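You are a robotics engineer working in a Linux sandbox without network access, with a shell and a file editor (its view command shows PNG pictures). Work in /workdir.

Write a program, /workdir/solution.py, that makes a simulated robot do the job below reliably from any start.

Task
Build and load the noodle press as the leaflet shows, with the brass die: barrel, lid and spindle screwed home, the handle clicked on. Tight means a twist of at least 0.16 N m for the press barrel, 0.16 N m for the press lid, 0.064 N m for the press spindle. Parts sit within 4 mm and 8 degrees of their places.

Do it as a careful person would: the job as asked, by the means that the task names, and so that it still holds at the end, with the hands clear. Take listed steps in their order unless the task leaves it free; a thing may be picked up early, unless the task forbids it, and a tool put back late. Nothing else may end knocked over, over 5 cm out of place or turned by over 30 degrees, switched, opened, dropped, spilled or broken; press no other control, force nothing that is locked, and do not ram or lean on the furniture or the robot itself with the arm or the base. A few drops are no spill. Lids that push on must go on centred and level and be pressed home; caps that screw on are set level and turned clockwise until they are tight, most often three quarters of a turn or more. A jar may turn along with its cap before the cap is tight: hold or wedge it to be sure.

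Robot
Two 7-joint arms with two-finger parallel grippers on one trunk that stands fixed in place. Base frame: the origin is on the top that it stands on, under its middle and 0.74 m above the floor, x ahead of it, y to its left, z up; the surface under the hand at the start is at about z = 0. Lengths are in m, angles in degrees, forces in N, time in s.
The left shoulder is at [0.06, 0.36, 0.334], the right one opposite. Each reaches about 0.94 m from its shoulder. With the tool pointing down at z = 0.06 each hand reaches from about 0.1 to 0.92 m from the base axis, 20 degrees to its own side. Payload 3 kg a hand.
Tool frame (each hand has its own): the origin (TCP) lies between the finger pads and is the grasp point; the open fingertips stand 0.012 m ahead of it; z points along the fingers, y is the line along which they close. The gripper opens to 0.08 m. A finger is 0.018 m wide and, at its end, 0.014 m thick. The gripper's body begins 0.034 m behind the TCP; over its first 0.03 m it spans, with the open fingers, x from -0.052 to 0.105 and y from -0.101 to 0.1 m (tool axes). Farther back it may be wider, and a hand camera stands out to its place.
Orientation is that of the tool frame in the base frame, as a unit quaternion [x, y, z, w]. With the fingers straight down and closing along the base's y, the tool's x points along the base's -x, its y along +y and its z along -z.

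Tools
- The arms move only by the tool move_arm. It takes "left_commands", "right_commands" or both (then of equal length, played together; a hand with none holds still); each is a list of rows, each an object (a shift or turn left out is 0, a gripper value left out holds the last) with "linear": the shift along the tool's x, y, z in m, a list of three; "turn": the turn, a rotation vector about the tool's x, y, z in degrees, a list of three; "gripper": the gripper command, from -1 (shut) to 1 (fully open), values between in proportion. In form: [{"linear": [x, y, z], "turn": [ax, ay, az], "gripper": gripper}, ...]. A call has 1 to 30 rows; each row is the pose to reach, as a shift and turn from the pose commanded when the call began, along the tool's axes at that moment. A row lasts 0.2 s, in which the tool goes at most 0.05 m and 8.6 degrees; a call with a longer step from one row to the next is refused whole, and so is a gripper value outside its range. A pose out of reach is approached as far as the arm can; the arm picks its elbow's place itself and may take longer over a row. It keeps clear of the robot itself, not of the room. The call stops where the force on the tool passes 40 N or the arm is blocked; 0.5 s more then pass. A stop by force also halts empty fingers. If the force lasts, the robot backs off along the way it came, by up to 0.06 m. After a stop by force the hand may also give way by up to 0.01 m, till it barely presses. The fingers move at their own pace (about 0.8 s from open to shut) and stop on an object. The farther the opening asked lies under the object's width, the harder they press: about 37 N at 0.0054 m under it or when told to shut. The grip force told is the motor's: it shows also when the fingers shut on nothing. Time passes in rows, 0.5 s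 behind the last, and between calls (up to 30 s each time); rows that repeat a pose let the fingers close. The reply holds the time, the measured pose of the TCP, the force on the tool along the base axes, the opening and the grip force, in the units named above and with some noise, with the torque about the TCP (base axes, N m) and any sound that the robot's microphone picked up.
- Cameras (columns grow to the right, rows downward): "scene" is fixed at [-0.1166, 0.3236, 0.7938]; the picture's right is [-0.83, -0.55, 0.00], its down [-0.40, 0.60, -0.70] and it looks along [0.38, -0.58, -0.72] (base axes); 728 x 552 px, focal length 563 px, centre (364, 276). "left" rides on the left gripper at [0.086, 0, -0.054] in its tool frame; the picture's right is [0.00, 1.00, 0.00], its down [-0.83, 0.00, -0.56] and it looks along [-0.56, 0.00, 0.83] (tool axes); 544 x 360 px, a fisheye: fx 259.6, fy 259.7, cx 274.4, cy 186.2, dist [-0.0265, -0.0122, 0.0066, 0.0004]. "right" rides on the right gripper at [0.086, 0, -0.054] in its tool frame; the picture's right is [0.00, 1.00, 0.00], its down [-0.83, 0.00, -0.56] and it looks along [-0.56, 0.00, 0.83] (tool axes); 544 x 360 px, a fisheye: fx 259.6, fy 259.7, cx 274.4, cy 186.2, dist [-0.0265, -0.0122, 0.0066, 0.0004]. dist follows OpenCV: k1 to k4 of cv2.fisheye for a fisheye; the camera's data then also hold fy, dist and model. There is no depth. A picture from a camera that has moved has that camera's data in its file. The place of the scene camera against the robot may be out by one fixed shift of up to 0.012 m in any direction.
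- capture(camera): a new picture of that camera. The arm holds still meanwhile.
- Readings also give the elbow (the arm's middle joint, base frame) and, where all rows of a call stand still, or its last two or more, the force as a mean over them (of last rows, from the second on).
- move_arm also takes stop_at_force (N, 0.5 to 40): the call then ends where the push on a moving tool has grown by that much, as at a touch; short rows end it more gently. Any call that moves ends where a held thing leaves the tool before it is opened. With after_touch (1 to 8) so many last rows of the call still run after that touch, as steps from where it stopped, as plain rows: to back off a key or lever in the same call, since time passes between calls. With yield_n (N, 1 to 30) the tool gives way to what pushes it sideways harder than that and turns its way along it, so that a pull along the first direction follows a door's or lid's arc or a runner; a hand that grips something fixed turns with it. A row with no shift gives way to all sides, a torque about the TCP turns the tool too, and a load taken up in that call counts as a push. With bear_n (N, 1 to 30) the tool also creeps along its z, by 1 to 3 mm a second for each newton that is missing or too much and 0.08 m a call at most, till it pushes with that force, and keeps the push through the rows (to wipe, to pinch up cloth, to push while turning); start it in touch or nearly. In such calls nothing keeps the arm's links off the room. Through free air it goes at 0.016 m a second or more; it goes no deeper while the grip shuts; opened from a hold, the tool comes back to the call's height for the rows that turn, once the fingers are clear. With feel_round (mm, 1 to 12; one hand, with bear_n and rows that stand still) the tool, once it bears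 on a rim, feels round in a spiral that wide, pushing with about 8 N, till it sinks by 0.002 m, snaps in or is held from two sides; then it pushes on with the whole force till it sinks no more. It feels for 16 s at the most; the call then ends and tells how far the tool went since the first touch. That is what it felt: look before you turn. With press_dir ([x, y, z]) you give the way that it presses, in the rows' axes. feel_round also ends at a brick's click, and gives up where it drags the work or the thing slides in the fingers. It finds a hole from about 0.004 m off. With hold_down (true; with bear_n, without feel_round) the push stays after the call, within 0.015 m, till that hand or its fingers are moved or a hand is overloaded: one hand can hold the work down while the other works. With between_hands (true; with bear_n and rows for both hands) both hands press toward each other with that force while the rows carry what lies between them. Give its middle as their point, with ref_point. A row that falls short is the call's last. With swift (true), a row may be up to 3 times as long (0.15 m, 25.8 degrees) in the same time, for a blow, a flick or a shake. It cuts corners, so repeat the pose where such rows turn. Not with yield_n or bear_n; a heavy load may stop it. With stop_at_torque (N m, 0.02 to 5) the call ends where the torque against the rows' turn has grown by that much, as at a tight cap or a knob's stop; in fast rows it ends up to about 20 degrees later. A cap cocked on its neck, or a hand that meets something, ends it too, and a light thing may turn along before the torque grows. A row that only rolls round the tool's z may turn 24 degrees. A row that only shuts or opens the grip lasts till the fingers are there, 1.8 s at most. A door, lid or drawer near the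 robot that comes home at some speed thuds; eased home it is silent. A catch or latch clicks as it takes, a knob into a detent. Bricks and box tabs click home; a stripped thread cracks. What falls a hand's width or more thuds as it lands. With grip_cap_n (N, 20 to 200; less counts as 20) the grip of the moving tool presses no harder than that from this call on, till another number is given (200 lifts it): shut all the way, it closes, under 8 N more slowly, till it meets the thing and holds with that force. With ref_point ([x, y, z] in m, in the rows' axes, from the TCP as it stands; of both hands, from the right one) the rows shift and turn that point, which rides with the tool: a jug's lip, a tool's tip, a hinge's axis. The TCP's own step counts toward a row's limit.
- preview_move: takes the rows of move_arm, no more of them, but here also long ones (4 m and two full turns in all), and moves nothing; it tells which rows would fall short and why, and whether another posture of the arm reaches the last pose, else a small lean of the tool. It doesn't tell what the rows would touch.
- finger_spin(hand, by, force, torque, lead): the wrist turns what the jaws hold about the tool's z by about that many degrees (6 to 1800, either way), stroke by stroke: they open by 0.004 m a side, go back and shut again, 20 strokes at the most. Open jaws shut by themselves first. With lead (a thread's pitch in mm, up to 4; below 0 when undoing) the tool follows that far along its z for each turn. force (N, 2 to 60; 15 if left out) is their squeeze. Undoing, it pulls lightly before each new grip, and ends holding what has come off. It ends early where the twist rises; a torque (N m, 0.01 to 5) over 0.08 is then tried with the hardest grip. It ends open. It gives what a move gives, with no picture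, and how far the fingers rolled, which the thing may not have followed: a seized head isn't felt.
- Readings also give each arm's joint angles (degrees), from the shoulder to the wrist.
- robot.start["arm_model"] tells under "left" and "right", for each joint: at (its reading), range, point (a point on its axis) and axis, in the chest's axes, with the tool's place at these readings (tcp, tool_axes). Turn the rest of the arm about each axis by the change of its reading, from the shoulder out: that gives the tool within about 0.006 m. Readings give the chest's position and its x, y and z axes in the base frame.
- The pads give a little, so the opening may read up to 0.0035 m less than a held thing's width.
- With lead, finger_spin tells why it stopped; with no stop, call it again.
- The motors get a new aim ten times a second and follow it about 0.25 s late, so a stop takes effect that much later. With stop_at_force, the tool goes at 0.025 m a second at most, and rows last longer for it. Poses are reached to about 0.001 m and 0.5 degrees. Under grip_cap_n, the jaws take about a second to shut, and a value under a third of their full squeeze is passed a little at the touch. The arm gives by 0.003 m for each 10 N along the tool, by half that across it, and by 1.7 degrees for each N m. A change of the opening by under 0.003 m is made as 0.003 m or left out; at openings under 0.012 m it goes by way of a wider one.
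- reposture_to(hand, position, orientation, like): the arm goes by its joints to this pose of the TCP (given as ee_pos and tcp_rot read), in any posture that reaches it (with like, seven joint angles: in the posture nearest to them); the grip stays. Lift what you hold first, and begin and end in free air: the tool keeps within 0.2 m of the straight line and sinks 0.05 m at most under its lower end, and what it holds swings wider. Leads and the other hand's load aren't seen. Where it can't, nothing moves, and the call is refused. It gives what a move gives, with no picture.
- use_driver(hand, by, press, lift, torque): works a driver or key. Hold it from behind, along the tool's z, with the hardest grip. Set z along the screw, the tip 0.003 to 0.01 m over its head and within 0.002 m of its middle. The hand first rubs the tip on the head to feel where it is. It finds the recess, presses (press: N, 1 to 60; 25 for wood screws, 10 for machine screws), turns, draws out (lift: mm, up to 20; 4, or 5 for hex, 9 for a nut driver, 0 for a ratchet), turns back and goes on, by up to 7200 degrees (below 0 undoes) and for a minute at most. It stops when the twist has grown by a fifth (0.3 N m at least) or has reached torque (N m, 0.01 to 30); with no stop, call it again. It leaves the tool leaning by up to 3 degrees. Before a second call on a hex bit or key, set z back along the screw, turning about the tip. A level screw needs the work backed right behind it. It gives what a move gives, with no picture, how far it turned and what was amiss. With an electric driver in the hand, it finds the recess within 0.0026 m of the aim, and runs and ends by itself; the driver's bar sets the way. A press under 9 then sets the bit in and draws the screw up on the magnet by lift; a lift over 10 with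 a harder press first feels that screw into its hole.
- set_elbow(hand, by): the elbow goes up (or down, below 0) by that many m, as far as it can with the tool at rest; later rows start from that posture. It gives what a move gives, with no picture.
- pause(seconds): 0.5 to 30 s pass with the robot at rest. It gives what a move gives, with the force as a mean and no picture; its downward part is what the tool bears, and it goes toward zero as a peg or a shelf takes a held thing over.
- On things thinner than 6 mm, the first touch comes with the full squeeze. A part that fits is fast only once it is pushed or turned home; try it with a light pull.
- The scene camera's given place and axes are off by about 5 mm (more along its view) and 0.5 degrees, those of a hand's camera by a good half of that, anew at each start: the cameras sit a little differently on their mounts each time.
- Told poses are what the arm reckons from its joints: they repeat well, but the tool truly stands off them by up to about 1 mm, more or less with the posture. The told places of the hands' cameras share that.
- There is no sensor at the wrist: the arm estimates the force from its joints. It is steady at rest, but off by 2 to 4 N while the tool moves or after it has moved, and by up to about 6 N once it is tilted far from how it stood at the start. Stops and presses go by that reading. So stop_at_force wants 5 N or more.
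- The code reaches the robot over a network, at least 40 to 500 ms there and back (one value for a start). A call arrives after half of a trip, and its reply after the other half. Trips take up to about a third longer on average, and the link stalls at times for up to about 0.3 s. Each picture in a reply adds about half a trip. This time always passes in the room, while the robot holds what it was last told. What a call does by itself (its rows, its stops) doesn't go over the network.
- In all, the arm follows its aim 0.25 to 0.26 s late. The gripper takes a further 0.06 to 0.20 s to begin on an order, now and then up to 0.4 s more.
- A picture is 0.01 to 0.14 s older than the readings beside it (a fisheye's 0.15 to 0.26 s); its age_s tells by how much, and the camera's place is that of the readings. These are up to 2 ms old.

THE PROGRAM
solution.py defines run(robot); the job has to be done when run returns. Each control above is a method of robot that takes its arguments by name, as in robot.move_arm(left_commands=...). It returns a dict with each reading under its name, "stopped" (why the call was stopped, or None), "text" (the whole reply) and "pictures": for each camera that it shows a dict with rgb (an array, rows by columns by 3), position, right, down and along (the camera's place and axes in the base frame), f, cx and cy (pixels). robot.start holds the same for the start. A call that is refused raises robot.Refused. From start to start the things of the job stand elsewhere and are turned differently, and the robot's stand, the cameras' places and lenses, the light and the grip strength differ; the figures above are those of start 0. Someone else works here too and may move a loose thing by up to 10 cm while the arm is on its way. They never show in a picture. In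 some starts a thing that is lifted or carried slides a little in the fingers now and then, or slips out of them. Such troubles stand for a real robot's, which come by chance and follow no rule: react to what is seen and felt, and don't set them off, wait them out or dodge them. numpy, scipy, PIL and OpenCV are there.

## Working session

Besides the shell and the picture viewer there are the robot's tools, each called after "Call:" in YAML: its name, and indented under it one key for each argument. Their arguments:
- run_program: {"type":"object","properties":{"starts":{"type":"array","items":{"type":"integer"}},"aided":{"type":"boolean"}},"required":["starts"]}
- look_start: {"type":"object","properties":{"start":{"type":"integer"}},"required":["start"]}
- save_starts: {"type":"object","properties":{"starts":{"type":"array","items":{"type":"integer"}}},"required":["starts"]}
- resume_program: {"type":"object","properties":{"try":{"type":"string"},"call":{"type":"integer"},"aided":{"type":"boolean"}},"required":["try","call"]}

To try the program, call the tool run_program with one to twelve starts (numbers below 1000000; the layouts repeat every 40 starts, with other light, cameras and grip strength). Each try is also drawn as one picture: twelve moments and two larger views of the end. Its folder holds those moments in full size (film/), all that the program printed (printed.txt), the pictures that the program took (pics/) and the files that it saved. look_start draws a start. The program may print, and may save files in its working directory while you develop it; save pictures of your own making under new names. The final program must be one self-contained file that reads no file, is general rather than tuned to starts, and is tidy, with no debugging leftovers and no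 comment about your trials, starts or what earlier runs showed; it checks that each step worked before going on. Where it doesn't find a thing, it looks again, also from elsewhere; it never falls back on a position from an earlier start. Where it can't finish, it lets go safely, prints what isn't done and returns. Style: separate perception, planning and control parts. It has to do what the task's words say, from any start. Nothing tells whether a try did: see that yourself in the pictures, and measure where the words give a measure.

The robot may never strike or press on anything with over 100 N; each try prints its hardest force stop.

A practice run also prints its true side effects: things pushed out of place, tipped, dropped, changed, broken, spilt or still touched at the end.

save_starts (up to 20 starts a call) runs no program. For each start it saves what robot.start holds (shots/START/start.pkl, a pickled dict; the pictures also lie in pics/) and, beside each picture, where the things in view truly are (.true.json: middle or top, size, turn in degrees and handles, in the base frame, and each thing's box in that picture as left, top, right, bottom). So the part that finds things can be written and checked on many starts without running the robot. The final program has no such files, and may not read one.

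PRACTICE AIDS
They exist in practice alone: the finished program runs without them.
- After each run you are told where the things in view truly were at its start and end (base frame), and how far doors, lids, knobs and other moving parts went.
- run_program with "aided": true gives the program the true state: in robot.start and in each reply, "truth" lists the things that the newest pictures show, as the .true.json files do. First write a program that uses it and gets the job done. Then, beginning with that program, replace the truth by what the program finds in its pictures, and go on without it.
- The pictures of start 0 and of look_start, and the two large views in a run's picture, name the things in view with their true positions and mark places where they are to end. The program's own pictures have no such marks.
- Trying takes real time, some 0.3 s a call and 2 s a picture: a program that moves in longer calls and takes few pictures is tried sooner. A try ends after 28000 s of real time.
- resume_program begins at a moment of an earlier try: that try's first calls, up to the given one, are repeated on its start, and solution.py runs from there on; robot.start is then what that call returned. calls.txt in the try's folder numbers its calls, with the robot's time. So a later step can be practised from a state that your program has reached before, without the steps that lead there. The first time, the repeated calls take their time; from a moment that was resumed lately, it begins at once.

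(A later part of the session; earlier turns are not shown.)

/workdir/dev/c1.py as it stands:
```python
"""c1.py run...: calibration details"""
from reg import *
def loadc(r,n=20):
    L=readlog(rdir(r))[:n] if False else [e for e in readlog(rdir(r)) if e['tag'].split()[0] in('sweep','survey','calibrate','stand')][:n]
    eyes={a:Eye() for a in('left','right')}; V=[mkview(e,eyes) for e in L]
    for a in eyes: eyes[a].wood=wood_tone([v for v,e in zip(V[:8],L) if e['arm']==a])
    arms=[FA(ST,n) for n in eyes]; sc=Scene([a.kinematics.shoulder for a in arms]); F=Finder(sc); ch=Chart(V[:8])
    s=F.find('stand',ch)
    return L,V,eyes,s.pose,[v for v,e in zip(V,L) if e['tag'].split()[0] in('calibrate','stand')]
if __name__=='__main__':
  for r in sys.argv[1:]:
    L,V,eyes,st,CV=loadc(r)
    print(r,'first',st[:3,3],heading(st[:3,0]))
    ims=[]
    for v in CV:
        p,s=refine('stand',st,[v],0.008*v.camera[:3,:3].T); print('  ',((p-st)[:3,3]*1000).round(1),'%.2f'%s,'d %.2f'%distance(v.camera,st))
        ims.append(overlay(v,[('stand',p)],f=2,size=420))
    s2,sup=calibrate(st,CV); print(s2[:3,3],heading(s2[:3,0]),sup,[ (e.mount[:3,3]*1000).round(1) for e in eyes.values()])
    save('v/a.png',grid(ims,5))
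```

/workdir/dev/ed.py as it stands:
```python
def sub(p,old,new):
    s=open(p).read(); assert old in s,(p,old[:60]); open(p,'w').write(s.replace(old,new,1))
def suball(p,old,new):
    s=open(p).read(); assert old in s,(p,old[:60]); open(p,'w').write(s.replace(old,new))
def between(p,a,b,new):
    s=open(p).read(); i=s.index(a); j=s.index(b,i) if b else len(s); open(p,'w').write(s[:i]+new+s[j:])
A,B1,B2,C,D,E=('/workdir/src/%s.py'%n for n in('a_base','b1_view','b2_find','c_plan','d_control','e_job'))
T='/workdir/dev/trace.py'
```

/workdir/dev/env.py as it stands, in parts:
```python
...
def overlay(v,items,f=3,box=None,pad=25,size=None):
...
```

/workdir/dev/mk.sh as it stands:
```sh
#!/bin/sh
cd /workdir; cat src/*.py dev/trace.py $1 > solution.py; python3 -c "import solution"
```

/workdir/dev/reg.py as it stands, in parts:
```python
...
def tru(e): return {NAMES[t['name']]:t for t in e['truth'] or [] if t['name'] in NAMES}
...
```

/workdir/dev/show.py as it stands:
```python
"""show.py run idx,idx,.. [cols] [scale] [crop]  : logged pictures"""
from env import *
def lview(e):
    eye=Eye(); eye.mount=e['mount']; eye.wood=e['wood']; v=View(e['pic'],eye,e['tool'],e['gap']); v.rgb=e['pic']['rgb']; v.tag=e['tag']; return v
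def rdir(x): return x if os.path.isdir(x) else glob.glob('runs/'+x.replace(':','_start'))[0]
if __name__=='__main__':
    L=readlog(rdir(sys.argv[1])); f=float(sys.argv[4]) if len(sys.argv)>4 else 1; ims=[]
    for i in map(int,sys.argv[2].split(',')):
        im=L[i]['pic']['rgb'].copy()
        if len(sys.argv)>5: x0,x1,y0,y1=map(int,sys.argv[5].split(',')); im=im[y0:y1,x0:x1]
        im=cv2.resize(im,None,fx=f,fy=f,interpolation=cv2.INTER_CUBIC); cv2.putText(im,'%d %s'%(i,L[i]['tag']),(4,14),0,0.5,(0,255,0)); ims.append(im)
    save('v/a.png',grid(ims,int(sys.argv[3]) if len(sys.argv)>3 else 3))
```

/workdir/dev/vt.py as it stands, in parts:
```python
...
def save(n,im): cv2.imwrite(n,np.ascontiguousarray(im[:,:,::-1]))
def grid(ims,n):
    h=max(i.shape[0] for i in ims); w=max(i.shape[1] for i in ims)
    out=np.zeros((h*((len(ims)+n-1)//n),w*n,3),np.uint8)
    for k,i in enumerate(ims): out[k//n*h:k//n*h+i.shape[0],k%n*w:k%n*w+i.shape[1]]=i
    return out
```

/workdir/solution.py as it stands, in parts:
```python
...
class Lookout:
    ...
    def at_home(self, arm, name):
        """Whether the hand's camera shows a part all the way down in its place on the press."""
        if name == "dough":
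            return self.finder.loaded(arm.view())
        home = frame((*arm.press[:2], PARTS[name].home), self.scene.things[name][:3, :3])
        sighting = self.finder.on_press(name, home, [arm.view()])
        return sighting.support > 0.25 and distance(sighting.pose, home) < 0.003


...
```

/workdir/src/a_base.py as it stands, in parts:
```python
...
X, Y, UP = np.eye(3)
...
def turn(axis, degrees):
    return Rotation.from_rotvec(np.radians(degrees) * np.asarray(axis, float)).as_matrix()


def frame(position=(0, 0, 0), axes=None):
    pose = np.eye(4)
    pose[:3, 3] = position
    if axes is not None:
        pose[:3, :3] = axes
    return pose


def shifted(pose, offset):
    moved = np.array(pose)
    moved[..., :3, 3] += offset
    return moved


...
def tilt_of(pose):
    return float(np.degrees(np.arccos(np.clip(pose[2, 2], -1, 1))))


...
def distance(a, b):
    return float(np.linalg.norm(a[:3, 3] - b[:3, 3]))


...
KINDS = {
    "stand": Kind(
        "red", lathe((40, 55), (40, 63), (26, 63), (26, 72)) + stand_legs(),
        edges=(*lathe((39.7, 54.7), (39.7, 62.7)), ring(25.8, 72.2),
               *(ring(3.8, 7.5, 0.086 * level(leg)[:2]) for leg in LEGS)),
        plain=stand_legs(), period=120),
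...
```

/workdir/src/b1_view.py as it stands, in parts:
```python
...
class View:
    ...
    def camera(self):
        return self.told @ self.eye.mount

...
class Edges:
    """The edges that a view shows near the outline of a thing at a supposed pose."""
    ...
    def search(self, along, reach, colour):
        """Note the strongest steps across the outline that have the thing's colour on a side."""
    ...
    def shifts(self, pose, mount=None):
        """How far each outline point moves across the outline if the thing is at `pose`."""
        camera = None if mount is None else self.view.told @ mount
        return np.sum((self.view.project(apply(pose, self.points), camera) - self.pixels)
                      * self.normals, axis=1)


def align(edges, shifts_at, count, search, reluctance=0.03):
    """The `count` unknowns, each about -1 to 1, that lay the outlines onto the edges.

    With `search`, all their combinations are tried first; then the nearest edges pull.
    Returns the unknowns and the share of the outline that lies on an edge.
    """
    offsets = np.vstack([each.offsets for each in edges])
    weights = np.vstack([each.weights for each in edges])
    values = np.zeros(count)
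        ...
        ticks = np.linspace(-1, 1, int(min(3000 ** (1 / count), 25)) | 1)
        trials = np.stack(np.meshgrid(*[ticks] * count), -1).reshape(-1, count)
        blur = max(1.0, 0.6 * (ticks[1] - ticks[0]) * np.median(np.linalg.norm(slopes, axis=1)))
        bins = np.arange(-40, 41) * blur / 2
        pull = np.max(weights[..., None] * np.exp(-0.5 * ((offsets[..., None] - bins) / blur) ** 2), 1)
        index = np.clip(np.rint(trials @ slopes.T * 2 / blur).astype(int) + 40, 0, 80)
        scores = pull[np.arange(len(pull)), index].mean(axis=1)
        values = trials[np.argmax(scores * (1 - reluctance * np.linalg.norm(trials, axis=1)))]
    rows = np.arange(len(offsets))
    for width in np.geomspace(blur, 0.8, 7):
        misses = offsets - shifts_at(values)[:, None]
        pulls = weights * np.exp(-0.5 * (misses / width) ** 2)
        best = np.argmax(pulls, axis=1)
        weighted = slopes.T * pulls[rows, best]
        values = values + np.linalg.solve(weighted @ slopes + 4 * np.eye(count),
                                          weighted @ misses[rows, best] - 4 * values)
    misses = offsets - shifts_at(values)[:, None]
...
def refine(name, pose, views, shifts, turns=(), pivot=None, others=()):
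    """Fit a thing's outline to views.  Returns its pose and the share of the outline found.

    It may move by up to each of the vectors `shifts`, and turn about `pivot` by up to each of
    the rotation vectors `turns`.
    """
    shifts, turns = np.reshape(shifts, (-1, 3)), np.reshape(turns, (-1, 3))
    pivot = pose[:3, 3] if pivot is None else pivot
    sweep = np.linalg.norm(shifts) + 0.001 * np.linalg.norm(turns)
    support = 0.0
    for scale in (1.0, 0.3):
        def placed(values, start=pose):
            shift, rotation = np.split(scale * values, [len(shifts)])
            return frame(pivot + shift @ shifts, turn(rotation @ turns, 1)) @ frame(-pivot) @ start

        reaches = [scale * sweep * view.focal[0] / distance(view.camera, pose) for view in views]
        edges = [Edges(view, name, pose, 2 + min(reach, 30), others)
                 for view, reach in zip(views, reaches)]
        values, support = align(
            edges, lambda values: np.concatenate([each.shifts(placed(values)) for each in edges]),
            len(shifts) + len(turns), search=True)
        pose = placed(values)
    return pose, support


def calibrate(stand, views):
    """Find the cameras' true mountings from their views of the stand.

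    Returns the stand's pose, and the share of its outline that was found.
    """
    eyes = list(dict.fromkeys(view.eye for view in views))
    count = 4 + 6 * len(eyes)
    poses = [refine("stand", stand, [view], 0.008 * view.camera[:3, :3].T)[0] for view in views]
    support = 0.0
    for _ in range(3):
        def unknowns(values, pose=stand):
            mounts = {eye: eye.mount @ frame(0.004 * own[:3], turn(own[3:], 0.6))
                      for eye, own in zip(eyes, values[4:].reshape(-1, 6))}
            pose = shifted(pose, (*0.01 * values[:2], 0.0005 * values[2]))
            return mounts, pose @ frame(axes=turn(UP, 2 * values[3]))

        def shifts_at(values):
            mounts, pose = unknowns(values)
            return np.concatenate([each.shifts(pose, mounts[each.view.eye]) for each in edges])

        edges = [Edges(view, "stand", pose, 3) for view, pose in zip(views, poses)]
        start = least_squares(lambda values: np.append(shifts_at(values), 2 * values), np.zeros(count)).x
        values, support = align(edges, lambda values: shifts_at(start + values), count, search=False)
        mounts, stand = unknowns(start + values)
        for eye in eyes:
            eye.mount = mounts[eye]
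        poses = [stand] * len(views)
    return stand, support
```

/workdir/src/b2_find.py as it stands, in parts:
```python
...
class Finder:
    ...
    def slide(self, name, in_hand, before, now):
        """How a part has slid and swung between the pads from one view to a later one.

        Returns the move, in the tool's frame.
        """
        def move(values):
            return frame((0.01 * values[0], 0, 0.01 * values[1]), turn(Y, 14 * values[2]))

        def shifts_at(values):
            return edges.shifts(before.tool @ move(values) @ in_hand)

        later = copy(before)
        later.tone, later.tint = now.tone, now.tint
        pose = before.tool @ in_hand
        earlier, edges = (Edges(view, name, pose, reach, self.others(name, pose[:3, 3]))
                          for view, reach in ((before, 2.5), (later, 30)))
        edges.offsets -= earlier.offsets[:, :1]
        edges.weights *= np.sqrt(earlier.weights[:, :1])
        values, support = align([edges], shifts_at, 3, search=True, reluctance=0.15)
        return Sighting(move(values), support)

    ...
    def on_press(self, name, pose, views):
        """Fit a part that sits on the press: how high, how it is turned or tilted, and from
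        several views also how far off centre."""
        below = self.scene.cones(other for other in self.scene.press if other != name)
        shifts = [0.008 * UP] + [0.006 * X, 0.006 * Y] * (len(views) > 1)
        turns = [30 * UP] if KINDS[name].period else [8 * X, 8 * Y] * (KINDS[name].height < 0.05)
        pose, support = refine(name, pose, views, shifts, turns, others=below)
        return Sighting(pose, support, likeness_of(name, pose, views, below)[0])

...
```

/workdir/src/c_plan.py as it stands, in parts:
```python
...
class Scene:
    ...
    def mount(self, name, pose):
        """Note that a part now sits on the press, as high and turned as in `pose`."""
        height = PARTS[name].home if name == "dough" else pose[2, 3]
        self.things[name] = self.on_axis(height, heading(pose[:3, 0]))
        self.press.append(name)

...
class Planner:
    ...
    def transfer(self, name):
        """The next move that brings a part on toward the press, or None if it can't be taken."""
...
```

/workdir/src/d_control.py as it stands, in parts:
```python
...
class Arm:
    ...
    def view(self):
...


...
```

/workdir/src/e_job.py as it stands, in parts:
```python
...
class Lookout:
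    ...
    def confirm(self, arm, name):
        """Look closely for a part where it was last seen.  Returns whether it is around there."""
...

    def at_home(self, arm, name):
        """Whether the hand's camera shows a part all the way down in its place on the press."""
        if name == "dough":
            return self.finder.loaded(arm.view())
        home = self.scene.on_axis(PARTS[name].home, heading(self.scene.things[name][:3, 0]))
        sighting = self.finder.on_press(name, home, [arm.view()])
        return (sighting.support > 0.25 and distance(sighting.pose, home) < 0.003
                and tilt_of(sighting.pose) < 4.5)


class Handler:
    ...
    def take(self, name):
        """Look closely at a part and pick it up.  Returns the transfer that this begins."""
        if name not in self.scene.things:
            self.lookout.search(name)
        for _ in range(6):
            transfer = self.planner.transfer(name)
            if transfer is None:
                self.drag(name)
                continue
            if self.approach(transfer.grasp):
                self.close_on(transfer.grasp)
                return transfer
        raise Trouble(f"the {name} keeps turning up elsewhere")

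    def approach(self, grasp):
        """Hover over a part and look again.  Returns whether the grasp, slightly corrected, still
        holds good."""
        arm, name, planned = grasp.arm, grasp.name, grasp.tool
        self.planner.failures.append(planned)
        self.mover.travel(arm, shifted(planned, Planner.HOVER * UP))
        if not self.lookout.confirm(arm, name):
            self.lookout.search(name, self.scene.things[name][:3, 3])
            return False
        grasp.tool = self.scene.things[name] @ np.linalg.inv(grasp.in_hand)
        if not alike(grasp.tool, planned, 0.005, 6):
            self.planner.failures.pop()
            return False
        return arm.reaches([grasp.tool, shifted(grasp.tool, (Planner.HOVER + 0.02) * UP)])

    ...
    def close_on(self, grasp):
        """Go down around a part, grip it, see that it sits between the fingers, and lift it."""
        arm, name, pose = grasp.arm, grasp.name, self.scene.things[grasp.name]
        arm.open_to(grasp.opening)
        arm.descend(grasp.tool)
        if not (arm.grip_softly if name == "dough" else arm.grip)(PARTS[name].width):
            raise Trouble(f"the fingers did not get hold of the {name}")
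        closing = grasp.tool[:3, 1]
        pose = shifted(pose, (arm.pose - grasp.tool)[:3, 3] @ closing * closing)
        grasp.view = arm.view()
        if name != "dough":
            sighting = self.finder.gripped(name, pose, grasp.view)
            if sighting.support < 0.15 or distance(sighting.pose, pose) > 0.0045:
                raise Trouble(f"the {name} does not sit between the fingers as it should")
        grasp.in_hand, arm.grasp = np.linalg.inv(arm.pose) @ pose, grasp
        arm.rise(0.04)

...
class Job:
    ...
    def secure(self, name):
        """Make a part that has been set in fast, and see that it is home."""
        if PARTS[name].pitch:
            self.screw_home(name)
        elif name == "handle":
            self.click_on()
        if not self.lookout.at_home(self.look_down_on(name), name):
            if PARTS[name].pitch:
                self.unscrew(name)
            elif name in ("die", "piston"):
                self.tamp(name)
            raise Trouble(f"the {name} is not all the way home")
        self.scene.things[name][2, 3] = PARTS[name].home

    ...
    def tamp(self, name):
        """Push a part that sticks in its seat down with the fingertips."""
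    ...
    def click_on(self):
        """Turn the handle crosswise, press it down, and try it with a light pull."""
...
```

View /workdir/v/a.png

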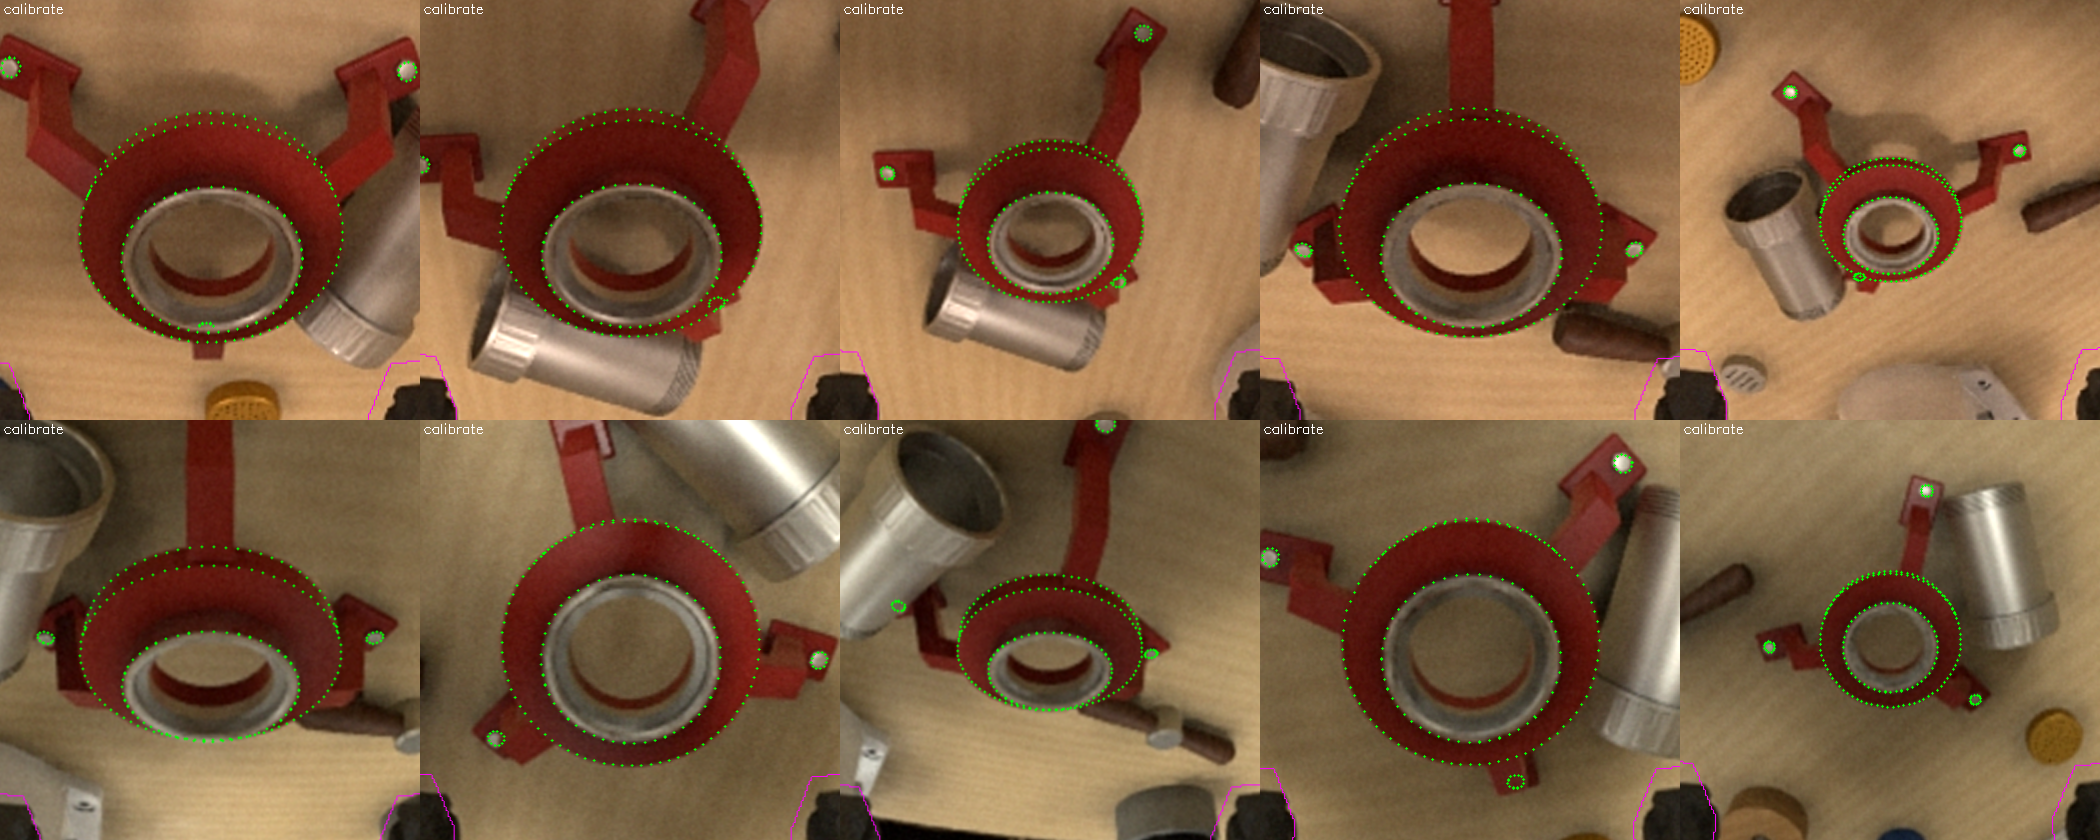

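```bash
cd /workdir && cat > /tmp/e.py <<'EOF'
exec(open('/workdir/dev/ed.py').read())
between(B1,'def calibrate(stand, views):',None,'''def calibrate(stand, views):
    """Find the cameras' true mountings from their views of the stand.

    Returns the stand's pose, and the share of its outline that was found.
    """
    eyes = list(dict.fromkeys(view.eye for view in views))

    def unknowns(values):
        mounts = {eye: frame(0.004 * own[:3], turn(own[3:], 0.6))
                  for eye, own in zip(eyes, values[3:].reshape(-1, 6))}
        return mounts, shifted(stand, (*0.01 * values[:2], 0)) @ frame(axes=turn(UP, 2 * values[2]))

    def shifts_at(values):
        mounts, pose = unknowns(values)
        return np.concatenate([each.shifts(pose, mounts[each.view.eye]) for each in edges])

    poses = [refine("stand", stand, [view], 0.008 * view.camera[:3, :3].T)[0] for view in views]
    edges = [Edges(view, "stand", pose, 3) for view, pose in zip(views, poses)]
    values = least_squares(lambda values: np.append(shifts_at(values), 2 * values),
                           np.zeros(3 + 6 * len(eyes)), loss="soft_l1").x
    values, support = align(edges, shifts_at, values)
    mounts, pose = unknowns(values)
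    for eye in eyes:
        eye.mount = mounts[eye]
    return pose, support
''')
between(B1,'def align(edges','    rows = np.arange(len(offsets))','''def align(edges, shifts_at, values, reluctance=None):
    """The unknowns, each about -1 to 1, that lay the outlines onto the edges.

    With a `reluctance` to go far, all their combinations are tried first; then the nearest edges
    pull.  Returns the unknowns and the share of the outline that lies on an edge.
    """
    offsets = np.vstack([each.offsets for each in edges])
    weights = np.vstack([each.weights for each in edges])
    count, blur = len(values), 2.0
    if len(offsets) < 12:
        return values, 0.0
    slopes = np.stack([shifts_at(values + 0.01 * way) - shifts_at(values) for way in np.eye(count)], 1) * 100
    if reluctance:
        ticks = np.linspace(-1, 1, int(min(3000 ** (1 / count), 25)) | 1)
        trials = np.stack(np.meshgrid(*[ticks] * count), -1).reshape(-1, count)
        blur = max(1.0, 0.6 * (ticks[1] - ticks[0]) * np.median(np.linalg.norm(slopes, axis=1)))
        bins = np.arange(-40, 41) * blur / 2
        pull = np.max(weights[..., None] * np.exp(-0.5 * ((offsets[..., None] - bins) / blur) ** 2), 1)
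        index = np.clip(np.rint(trials @ slopes.T * 2 / blur).astype(int) + 40, 0, 80)
        scores = pull[np.arange(len(pull)), index].mean(axis=1)
        values = trials[np.argmax(scores * (1 - reluctance * np.linalg.norm(trials, axis=1)))]
''')
sub(B1,"len(shifts) + len(turns), search=True)","np.zeros(len(shifts) + len(turns)), reluctance=0.03)")
sub(B2,"align([edges], shifts_at, 3, search=True, reluctance=0.15)","align([edges], shifts_at, np.zeros(3), reluctance=0.15)")
EOF
python3 /tmp/e.py; cat > dev/c2.py <<'EOF'
from c1 import *
for r in sys.argv[3:][int(sys.argv[1])::int(sys.argv[2])]:
    L,V,eyes,st,CV=loadc(r)
    s2,sup=calibrate(st,CV); T={}
    for e in L[:8]: T.update(tru(e))
    tr=np.array(T['ribbon']['centre'])[:2]+(.05,-.24)
    print(r,len(CV),'xy',(s2[:2,3]*1000).round(1),'frac',((s2[:2,3]*1000+5)%10-5).round(1),'tr',(tr*1000).round(1),'%.2f'%sup,*[ np.r_[(e.mount[:3,3]*1000),Rotation.from_matrix(e.mount[:3,:3]).as_rotvec(degrees=True)].round(1) for e in eyes.values()],flush=True)
EOF
R="026:1 026:2 027:10 027:11 027:14 027:19 027:3 027:4 027:5 027:6 027:7 027:9 028:0 029:1 029:4 030:1 030:19 030:3"; (python3 dev/c2.py 0 2 $R > /tmp/o0 2>&1 & python3 dev/c2.py 1 2 $R > /tmp/o1 2>&1; wait); cat /tmp/o0 /tmp/o1
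```

```text
026:1 10 xy [309.6 139.4] frac [-0.4 -0.6] tr [310. 140.] 0.81 [-3.3  1.8 -3.7 -0.1  0.1 -0.1] [ 4.1  0.7  6.8  0.2  0.1 -0.1]
027:10 10 xy [308.8 140.4] frac [-1.2  0.4] tr [310. 140.] 0.71 [-1.6  1.7  0.1 -0.4  0.5  0. ] [ 2.9  4.6 -2.9 -0.4  0.4  0.1]
027:14 6 xy [ 308.1 -210.2] frac [-1.9 -0.2] tr [ 310. -210.] 0.84 [ 1.  -1.8 -0.4 -0.1  0.4  0.1] [ 0.6  1.6 -3.5 -0.  -0.1 -0.3]
027:3 10 xy [308.8 -59.7] frac [-1.2  0.3] tr [310. -60.] 0.76 [-0.6  2.8  3.4 -0.3  0.4 -0.3] [ 0.5 -0.4 -5.   0.2  0.2 -0.3]
027:5 10 xy [ 309.4 -111. ] frac [-0.6 -1. ] tr [ 310. -110.] 0.75 [ 0.2 -1.   1.   0.5  0.4 -0.5] [-0.7  0.5 -3.7 -0.   0.4 -0. ]
027:7 10 xy [309.2 140.7] frac [-0.8  0.7] tr [310. 140.] 0.76 [-2.8 -1.5  4.2 -0.2  0.1 -0.2] [ 0.3  3.8 -0.7 -0.4  0.4 -0.4]
028:0 10 xy [ 309.4 -160. ] frac [-0.6  0. ] tr [ 310. -160.] 0.79 [ 0.3  1.6  3.9 -0.1  0.1  0.4] [-2.   3.2 -0.5 -0.5  0.2 -0.2]
029:4 10 xy [310.5 -10.7] frac [ 0.5 -0.7] tr [310. -10.] 0.81 [ 0.6  4.7 -3.2  0.1  0.  -0. ] [-3.1 -2.6  2.5  0.2  0.2 -0.1]
030:19 10 xy [260.8 189.6] frac [ 0.8 -0.4] tr [260. 190.] 0.67 [-2.2 -0.9 -4.8 -0.3  0.3  0.5] [-3.1 -1.  -3.2 -0.2  0.2  0.2]
026:2 6 xy [ 261.9 -160.1] frac [ 1.9 -0.1] tr [ 260. -160.] 0.80 [-0.4 -0.7 -2.9 -0.2  0.3  0.1] [ 2.5  1.5 -2.3 -0.1  0.1  0.2]
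027:11 10 xy [311.1  40.9] frac [1.1 0.9] tr [310.  40.] 0.84 [-1.8  3.2  4.9 -0.2  0.1  0.3] [-0.9 -0.6 -2.1 -0.1  0.2  0. ]
027:19 5 xy [260.4 189.7] frac [ 0.4 -0.3] tr [260. 190.] 0.82 [-2.2  2.  -4.3  0.2  0.1  0.2] [-3.1 -1.1 -3.1 -0.2  0.3  0. ]
027:4 10 xy [310.4 -10.7] frac [ 0.4 -0.7] tr [310. -10.] 0.83 [ 0.6  4.5 -3.3  0.   0.   0.1] [-3.1 -2.9  2.6  0.1  0.2  0. ]
027:6 10 xy [ 310.9 -109.7] frac [0.9 0.3] tr [ 310. -110.] 0.70 [ 0.1  2.1 -2.5 -0.   0.2 -0.1] [ 3.5  1.6  0.8 -0.1 -0.3  0.1]
027:9 10 xy [310.6 139.4] frac [ 0.6 -0.6] tr [310. 140.] 0.80 [ 0.8  6.   1.9 -0.2 -0.   0.1] [-0.9  2.9 -6.   0.1  0.2 -0.1]
029:1 10 xy [309.6 139.4] frac [-0.4 -0.6] tr [310. 140.] 0.80 [-3.5  2.1 -3.8 -0.   0.2 -0.2] [ 4.  -0.   6.8  0.   0.1 -0.2]
030:1 10 xy [309.5 139.4] frac [-0.5 -0.6] tr [310. 140.] 0.80 [-3.1  2.2 -3.9  0.   0.1 -0.1] [ 4.1  0.3  6.9  0.1  0.1 -0.1]
030:3 10 xy [308.8 -59.6] frac [-1.2  0.4] tr [310. -60.] 0.77 [-0.4  3.1  3.2 -0.2  0.3 -0.1] [ 0.8 -1.  -4.8  0.   0.1 -0.1]
```

```bash
cd /workdir && cat > dev/c3.py <<'EOF'
from c1 import *
for r in sys.argv[1:]:
    L,V,eyes,st,CV=loadc(r)
    s2,sup=calibrate(st,CV); print(r,s2[:3,3],sup)
    for v,e in zip(CV,[e for e in L if e['tag'].split()[0] in('calibrate','stand')]):
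        p,s=refine('stand',s2,[v],0.003*v.camera[:3,:3].T); print('  ',e['arm'],'cam',((p-s2)[:3,3]@v.camera[:3,:3]*1000).round(1),'world',((p-s2)[:3,3]*1000).round(1),'%.2f'%s,'d %.2f'%distance(v.camera,st),'lean %.0f'%(180-tilt_of(v.tool)),np.round(e['joints']), e['pic'].get('age_s'))
EOF
python3 dev/c3.py 030:19 030:1 027:10
```

```text
030:19 [0.2608 0.1896 0.    ] 0.6737595672157654
   right cam [-0.3 -0.3 -0.3] world [-0.5 -0.3  0.1] 0.77 d 0.21 lean 0 [ 43.  25.  27. 120. -18.  39.  82.] 0.235
   right cam [ 0.3 -0.   0.3] world [-0.3  0.1 -0.2] 0.75 d 0.21 lean 0 [ 28.  30.  43. 119. -31.  42.   0.] 0.213
   right cam [ 0.2 -0.3  0.3] world [-0.2 -0.1 -0.4] 0.82 d 0.27 lean 0 [ 18.  18.  51. 126. -21.  44.  -7.] 0.22
   right cam [-0.2  0.6  0.3] world [-0.7  0.2  0.2] 0.78 d 0.21 lean 0 [ 16.  39.  56. 117. -44.  49. -82.] 0.239
   right cam [-0.2  0.   0.1] world [ 0.1  0.2 -0. ] 0.83 d 0.34 lean 0 [ -1.  17.  66. 122. -20.  53. -59.] 0.213
   left cam [-1.2 -1.7 -1.1] world [ 2.   1.2 -0.6] 0.60 d 0.20 lean 15 [  37.  -16.   -3.  170.   12.   39. -156.] 0.229
   left cam [ 0.2 -0.2  0.2] world [ 0.2  0.2 -0.3] 0.86 d 0.22 lean 15 [ 22. -17.  28. 169.   1.  39. -29.] 0.23
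   left cam [-0.7 -1.7 -0.7] world [ 1.4  1.1 -0.8] 0.62 d 0.27 lean 15 [  31.  -19.   -5.  164.   11.   48. -147.] 0.225
   left cam [-0.1  0.6  0.4] world [ 0.7 -0.3 -0.2] 0.83 d 0.22 lean 15 [ 15. -16.  24. 168.  18.  42.   8.] 0.216
   left cam [0.1 0.2 0.5] world [ 0.3 -0.2 -0.4] 0.82 d 0.35 lean 15 [ 24. -46.  17. 166.  10.  74. -14.] 0.21
030:1 [0.3095 0.1394 0.    ] 0.8043796265522721
   right cam [ 0.3  0.1 -0.1] world [0.  0.3 0.1] 0.86 d 0.20 lean 0 [ 37.  21.  26. 125. -15.  37.  73.] 0.205
   right cam [-0.   0.1  0. ] world [0.  0.1 0. ] 0.83 d 0.20 lean 0 [ 23.  25.  40. 124. -26.  39.  -9.] 0.2
   right cam [0.2 0.1 0.3] world [-0.2  0.2 -0.2] 0.85 d 0.27 lean 0 [ 14.  12.  48. 131. -14.  42. -19.] 0.203
   right cam [-0.3 -0.2 -0.3] world [0.3 0.3 0.1] 0.82 d 0.20 lean 0 [ 10.  32.  54. 123. -39.  44. -91.] 0.201
   right cam [-0.2 -0.2  0.1] world [ 0.2  0.1 -0.2] 0.88 d 0.33 lean 0 [ -6.  10.  63. 126. -12.  50. -71.] 0.208
   left cam [ 0.4  0.  -0.1] world [ 0.  -0.4  0.1] 0.80 d 0.21 lean 0 [  43.  -11.   -2.  168.   -1.   24. -138.] 0.214
   left cam [-0.1  0.2  0.3] world [-0.1 -0.3 -0.2] 0.76 d 0.21 lean 1 [ 30. -12.  13. 168.   5.  24. -52.] 0.209
   left cam [0.1 0.  0.1] world [ 0.  -0.2 -0. ] 0.82 d 0.27 lean 0 [  35.  -22.    0.  166.   -0.   36. -100.] 0.212
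   left cam [-0.3 -0.2 -0.3] world [-0.3 -0.3  0.1] 0.78 d 0.21 lean 0 [ 16. -13.  30. 168.  15.  24.  32.] 0.208
   left cam [-0.1 -0.2  0.2] world [-0.1  0.1 -0.3] 0.81 d 0.34 lean 0 [ 30. -33.  -2. 165.  -2.  49. -90.] 0.22
027:10 [0.3088 0.1404 0.    ] 0.7102125911321248
   left cam [-0.   0.5  0.1] world [-0.4  0.   0.2] 0.78 d 0.20 lean 0 [  50.  -11.  -10.  168.   -5.   23. -135.] 0.232
   left cam [-0.2 -0.1  0.1] world [-0.2  0.  -0.1] 0.71 d 0.20 lean 0 [ 35. -11.   7. 168.   4.  23. -52.] 0.222
   left cam [ 0.  -0.2  0.1] world [ 0.   0.1 -0.2] 0.81 d 0.28 lean 0 [ 34. -30.   4. 170.   3.  40. -55.] 0.228
   left cam [ 0.4 -0.6 -0.3] world [-0.6  0.4 -0.1] 0.68 d 0.20 lean 0 [ 40. -11.   2. 168.   1.  22.  41.] 0.22
   left cam [-0.  -0.2  0.4] world [-0.  -0.1 -0.5] 0.87 d 0.35 lean 0 [ 38. -39.   0. 162.   0.  56. -52.] 0.235
   right cam [ 0.1  0.6 -0.5] world [0.2 0.1 0.8] 0.81 d 0.21 lean 0 [ 62.  20.   1. 125.  -1.  35.  64.] 0.187
   right cam [-0.6 -0.4 -0.5] world [ 0.6 -0.6  0.2] 0.74 d 0.21 lean 0 [ 62.  20.   2. 126.  -1.  35. -26.] 0.188
   right cam [-0.1 -0.1  0.1] world [ 0.1 -0.  -0.1] 0.79 d 0.28 lean 0 [ 60.   8.   2. 130.  -0.  42. -28.] 0.176
   right cam [ 0.5 -0.6 -1.2] world [ 1.2 -0.5  0.6] 0.77 d 0.21 lean 0 [  51.   20.   12.  125.   -7.   35. -111.] 0.188
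   right cam [-0.  -0.1  0.4] world [ 0.   0.1 -0.4] 0.87 d 0.36 lean 0 [ 56.   2.   7. 124.  -0.  54. -27.] 0.183
```

```bash
cd /workdir && cat > dev/c4.py <<'EOF'
from c1 import *
r=sys.argv[1]
L,V,eyes,st,CV=loadc(r)
s2,sup=calibrate(st,CV); ims=[]
for i in (5,7,6):
    v=CV[i]; p,s=refine('stand',s2,[v],0.003*v.camera[:3,:3].T)
    ims.append(overlay(v,[('stand',s2),('stand',p)],f=4,size=700))
save('v/a.png',grid(ims,3))
EOF
python3 dev/c4.py 030:19; python3 dev/reg.py 0 1 030:19
```

```text
030:19  sta 0.36 sau 0.76 blo 0.52 die 0.69 bar 0.36 dou 0.39 pis 0.71 lid 0.58 spi 0.49 han 0.57 | stand [ 0.8 -0.4  0. ] 0.67
   confirm  die 0.78 e0.8 bar 0.28 e1.6 (0.84) dou 0.50 e1.4 pis 0.79 e0.6 lid 0.73 e1.4
   home  die 0.80 z1.7 t1/0 bar 0.51 z-0.1 t0/0 pis 0.75 z0.0 t4/0
```

View /workdir/v/a.png

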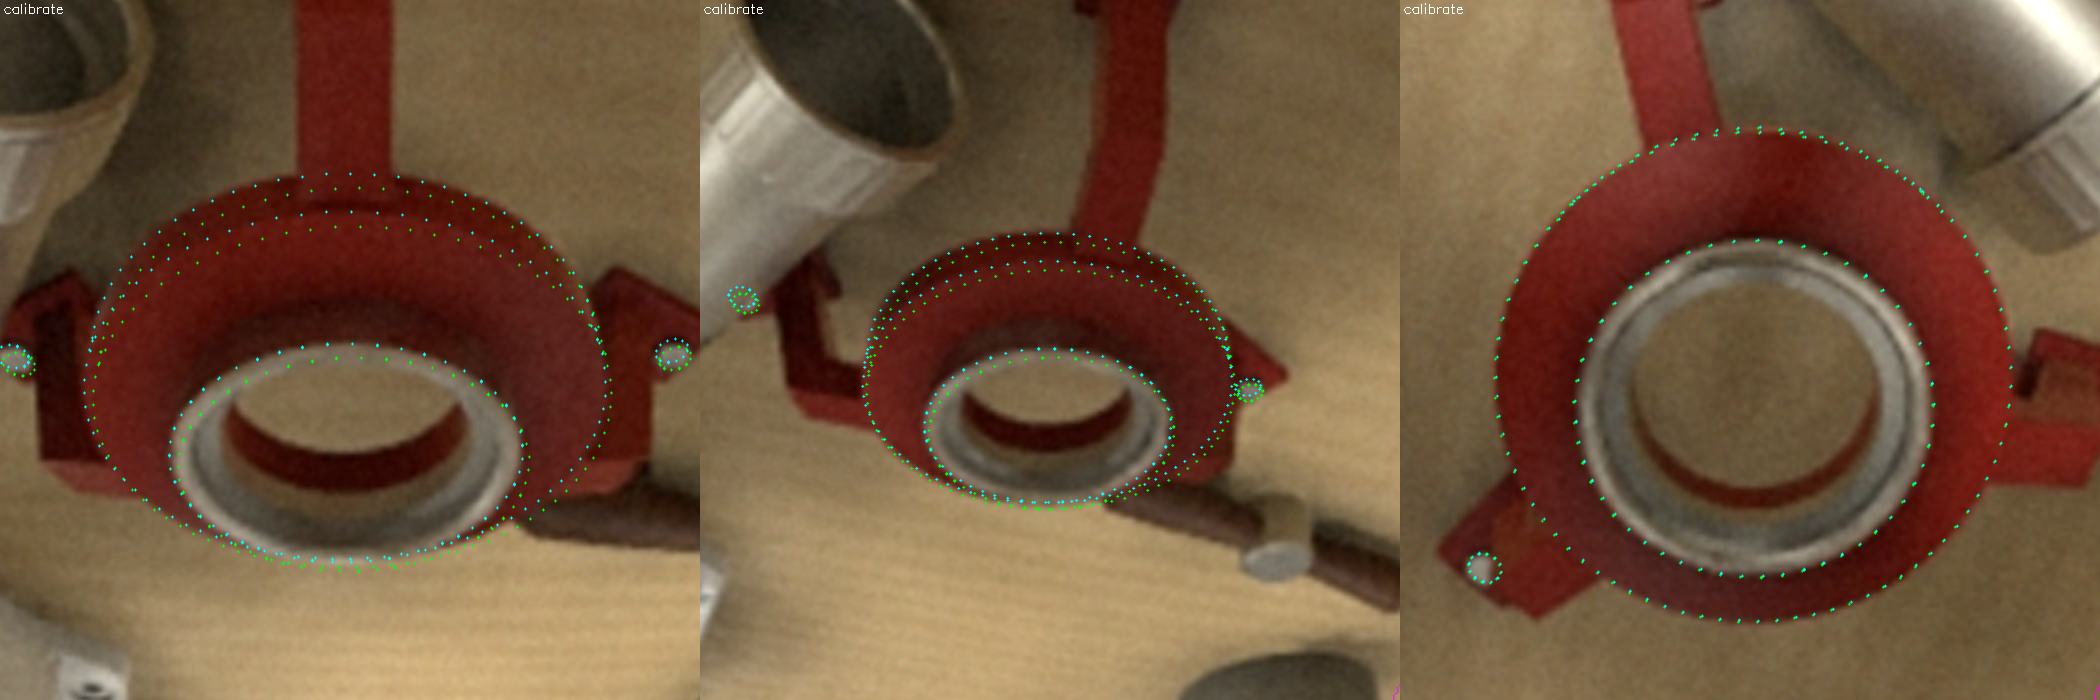

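```bash
cd /workdir && cat > /tmp/e.py <<'EOF'
exec(open('/workdir/dev/ed.py').read())
sub(B2,'''        """Fit a part that sits on the press: how high, how it is turned or tilted, and from
        several views also how far off centre."""''','''        """Fit a part that sits on the press: how high and how it is turned, and from several
        views also how far off centre and tilted."""''')
sub(B2,'''        shifts = [0.008 * UP] + [0.006 * X, 0.006 * Y] * (len(views) > 1)
        turns = [30 * UP] if KINDS[name].period else [8 * X, 8 * Y] * (KINDS[name].height < 0.05)
''','''        several = len(views) > 1
        shifts = [0.008 * UP] + [0.006 * X, 0.006 * Y] * several
        turns = [30 * UP] if KINDS[name].period else [8 * X, 8 * Y] * several
''')
sub(E,'''        return (sighting.support > 0.25 and distance(sighting.pose, home) < 0.003
                and tilt_of(sighting.pose) < 4.5)''','''        return sighting.support > 0.25 and distance(sighting.pose, home) < 0.003''')
sub(E,'''            self.click_on()
        if not self''','''            self.click_on()
        elif name == "die":
            self.tamp(name)
        if not self''')
sub(E,'''elif name in ("die", "piston"):''','''elif name == "piston":''')
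sub(E,'''                self.close_on(transfer.grasp)
                return transfer''','''                self.close_on(transfer.grasp)
                return transfer''')
sub(E,'''        grasp.in_hand, arm.grasp = np.linalg.inv(arm.pose) @ pose, grasp
''','''        self.planner.failures.pop()
        grasp.in_hand, arm.grasp = np.linalg.inv(arm.pose) @ pose, grasp
''')
sub(E,'''        if not self.lookout.confirm(arm, name):
            self.lookout.search(name, self.scene.things[name][:3, 3])
            return False''','''        if not self.lookout.confirm(arm, name):
            self.lookout.search(name, self.scene.things[name][:3, 3])
            return False''')
EOF
python3 /tmp/e.py; dev/mk.sh
```

```text
(no output)
```

Call:
run_program:
  starts: [0,19,9,7]
  aided: true

```text
start 0: the program ran to its end; ended at 878 s after 351 calls; force stops 0; side effects: np dough broken; picture: runs/032_start0/film.png
truly, at the start (base frame, m): brass vermicelli die middle [0.134, 0.054, 0.007], turned -128.0 degrees; rice dough roll middle [0.38, 0.066, 0.034], turned 111.0 degrees; press piston middle [0.14, -0.108, 0.012], turned 167.0 degrees; press barrel middle [0.367, -0.062, 0.027], turned 86.0 degrees; press lid middle [0.225, -0.331, 0.019], turned 156.0 degrees; press spindle middle [0.353, -0.299, 0.056], turned -58.0 degrees; press handle middle [0.439, -0.402, 0.012], turned 172.0 degrees; leaflet middle [0.583, -0.124, 0.133], turned -91.0 degrees; dough saucer middle [0.38, 0.066, 0.007], turned 111.0 degrees; spindle block middle [0.353, -0.299, 0.015], turned 122.0 degrees
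truly, at the end (base frame, m): press barrel middle [0.31, -0.16, 0.108], turned 30.0 degrees; press lid middle [0.31, -0.16, 0.162], turned -54.0 degrees; press spindle middle [0.31, -0.16, 0.217], turned -60.0 degrees; press handle middle [0.31, -0.16, 0.264], turned -90.0 degrees
Trying again, as the fingers did not get hold of the die.
Trying again, as there is no free way for the left arm.
The press is built and loaded.

start 19: the program ran to its end; ended at 1036 s after 396 calls; force stops 0; side effects: none; picture: runs/032_start19/film.png
truly, at the start (base frame, m): brass vermicelli die middle [0.414, 0.212, 0.007], turned -55.0 degrees; rice dough roll middle [0.38, 0.521, 0.034], turned 117.0 degrees; press piston middle [0.411, 0.054, 0.012], turned 56.0 degrees; press barrel middle [0.278, 0.267, 0.027], turned 151.0 degrees; press lid middle [0.235, -0.163, 0.019], turned -156.0 degrees; press spindle middle [0.314, -0.007, 0.056], turned -110.0 degrees; press handle middle [0.149, 0.076, 0.012], turned -108.0 degrees; leaflet middle [0.598, 0.244, 0.133], turned -92.0 degrees; dough saucer middle [0.38, 0.521, 0.007], turned 117.0 degrees; spindle block middle [0.314, -0.007, 0.015], turned 70.0 degrees; gas knob middle [0.425, 0.68, 0.014], turned -135.0 degrees; steel ribbon die middle [0.21, 0.43, 0.007], turned -90.0 degrees; inner cap middle [0.34, 0.685, 0.007], turned -90.0 degrees; gas knob middle [0.425, 0.755, 0.014], turned -55.0 degrees
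truly, at the end (base frame, m): press barrel middle [0.26, 0.19, 0.108], turned 135.0 degrees; press lid middle [0.26, 0.19, 0.162], turned 174.0 degrees; press spindle middle [0.26, 0.19, 0.217], turned -15.0 degrees; press handle middle [0.26, 0.19, 0.264], turned -89.0 degrees; brass flame ring middle [0.225, 0.94, 0.008], turned -90.0 degrees
The press is built and loaded.

start 9: the program ran to its end; ended at 754 s after 299 calls; force stops 0; side effects: none; picture: runs/032_start9/film.png
truly, at the start (base frame, m): brass vermicelli die middle [0.129, 0.139, 0.007], turned 121.0 degrees; rice dough roll middle [0.363, 0.414, 0.034], turned 71.0 degrees; press piston middle [0.127, -0.156, 0.012], turned -6.0 degrees; press barrel middle [0.467, 0.039, 0.027], turned 120.0 degrees; press lid middle [0.471, 0.217, 0.019], turned 144.0 degrees; press spindle middle [0.351, -0.063, 0.056], turned -108.0 degrees; press handle middle [0.149, -0.008, 0.012], turned -10.0 degrees; dough saucer middle [0.363, 0.414, 0.007], turned 71.0 degrees; leaflet middle [0.651, 0.12, 0.133], turned -84.0 degrees; steel ribbon die middle [0.26, 0.38, 0.007], turned -90.0 degrees
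truly, at the end (base frame, m): rice dough roll middle [0.311, 0.14, 0.111], turned -19.0 degrees; press piston middle [0.31, 0.14, 0.153], turned 54.0 degrees; press barrel middle [0.31, 0.14, 0.108], turned -128.0 degrees; press lid middle [0.31, 0.14, 0.162], turned -143.0 degrees; press spindle middle [0.31, 0.14, 0.217], turned -32.0 degrees; press handle middle [0.31, 0.14, 0.264], turned -90.0 degrees
The press is built and loaded.

start 7: the program ran to its end; ended at 863 s after 327 calls; force stops 0; side effects: np dough broken; picture: runs/032_start7/film.png
truly, at the start (base frame, m): brass vermicelli die middle [0.386, 0.185, 0.007], turned 150.0 degrees; rice dough roll middle [0.432, 0.32, 0.034], turned 101.0 degrees; press piston middle [0.46, -0.081, 0.012], turned 78.0 degrees; press barrel middle [0.421, 0.085, 0.027], turned -123.0 degrees; press lid middle [0.182, 0.016, 0.019], turned -143.0 degrees; press spindle middle [0.364, -0.039, 0.056], turned -94.0 degrees; press handle middle [0.246, -0.138, 0.012], turned -47.0 degrees; leaflet middle [0.653, 0.163, 0.133], turned -88.0 degrees; spindle block middle [0.364, -0.039, 0.015], turned 86.0 degrees; dough saucer middle [0.432, 0.32, 0.007], turned 101.0 degrees; steel ribbon die middle [0.26, 0.38, 0.007], turned -90.0 degrees
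truly, at the end (base frame, m): press barrel middle [0.31, 0.14, 0.108], turned -48.0 degrees; press lid middle [0.31, 0.14, 0.162], turned 156.0 degrees; press spindle middle [0.31, 0.14, 0.217], turned 30.0 degrees; press handle middle [0.31, 0.14, 0.264], turned -90.0 degrees
The press is built and loaded.
```

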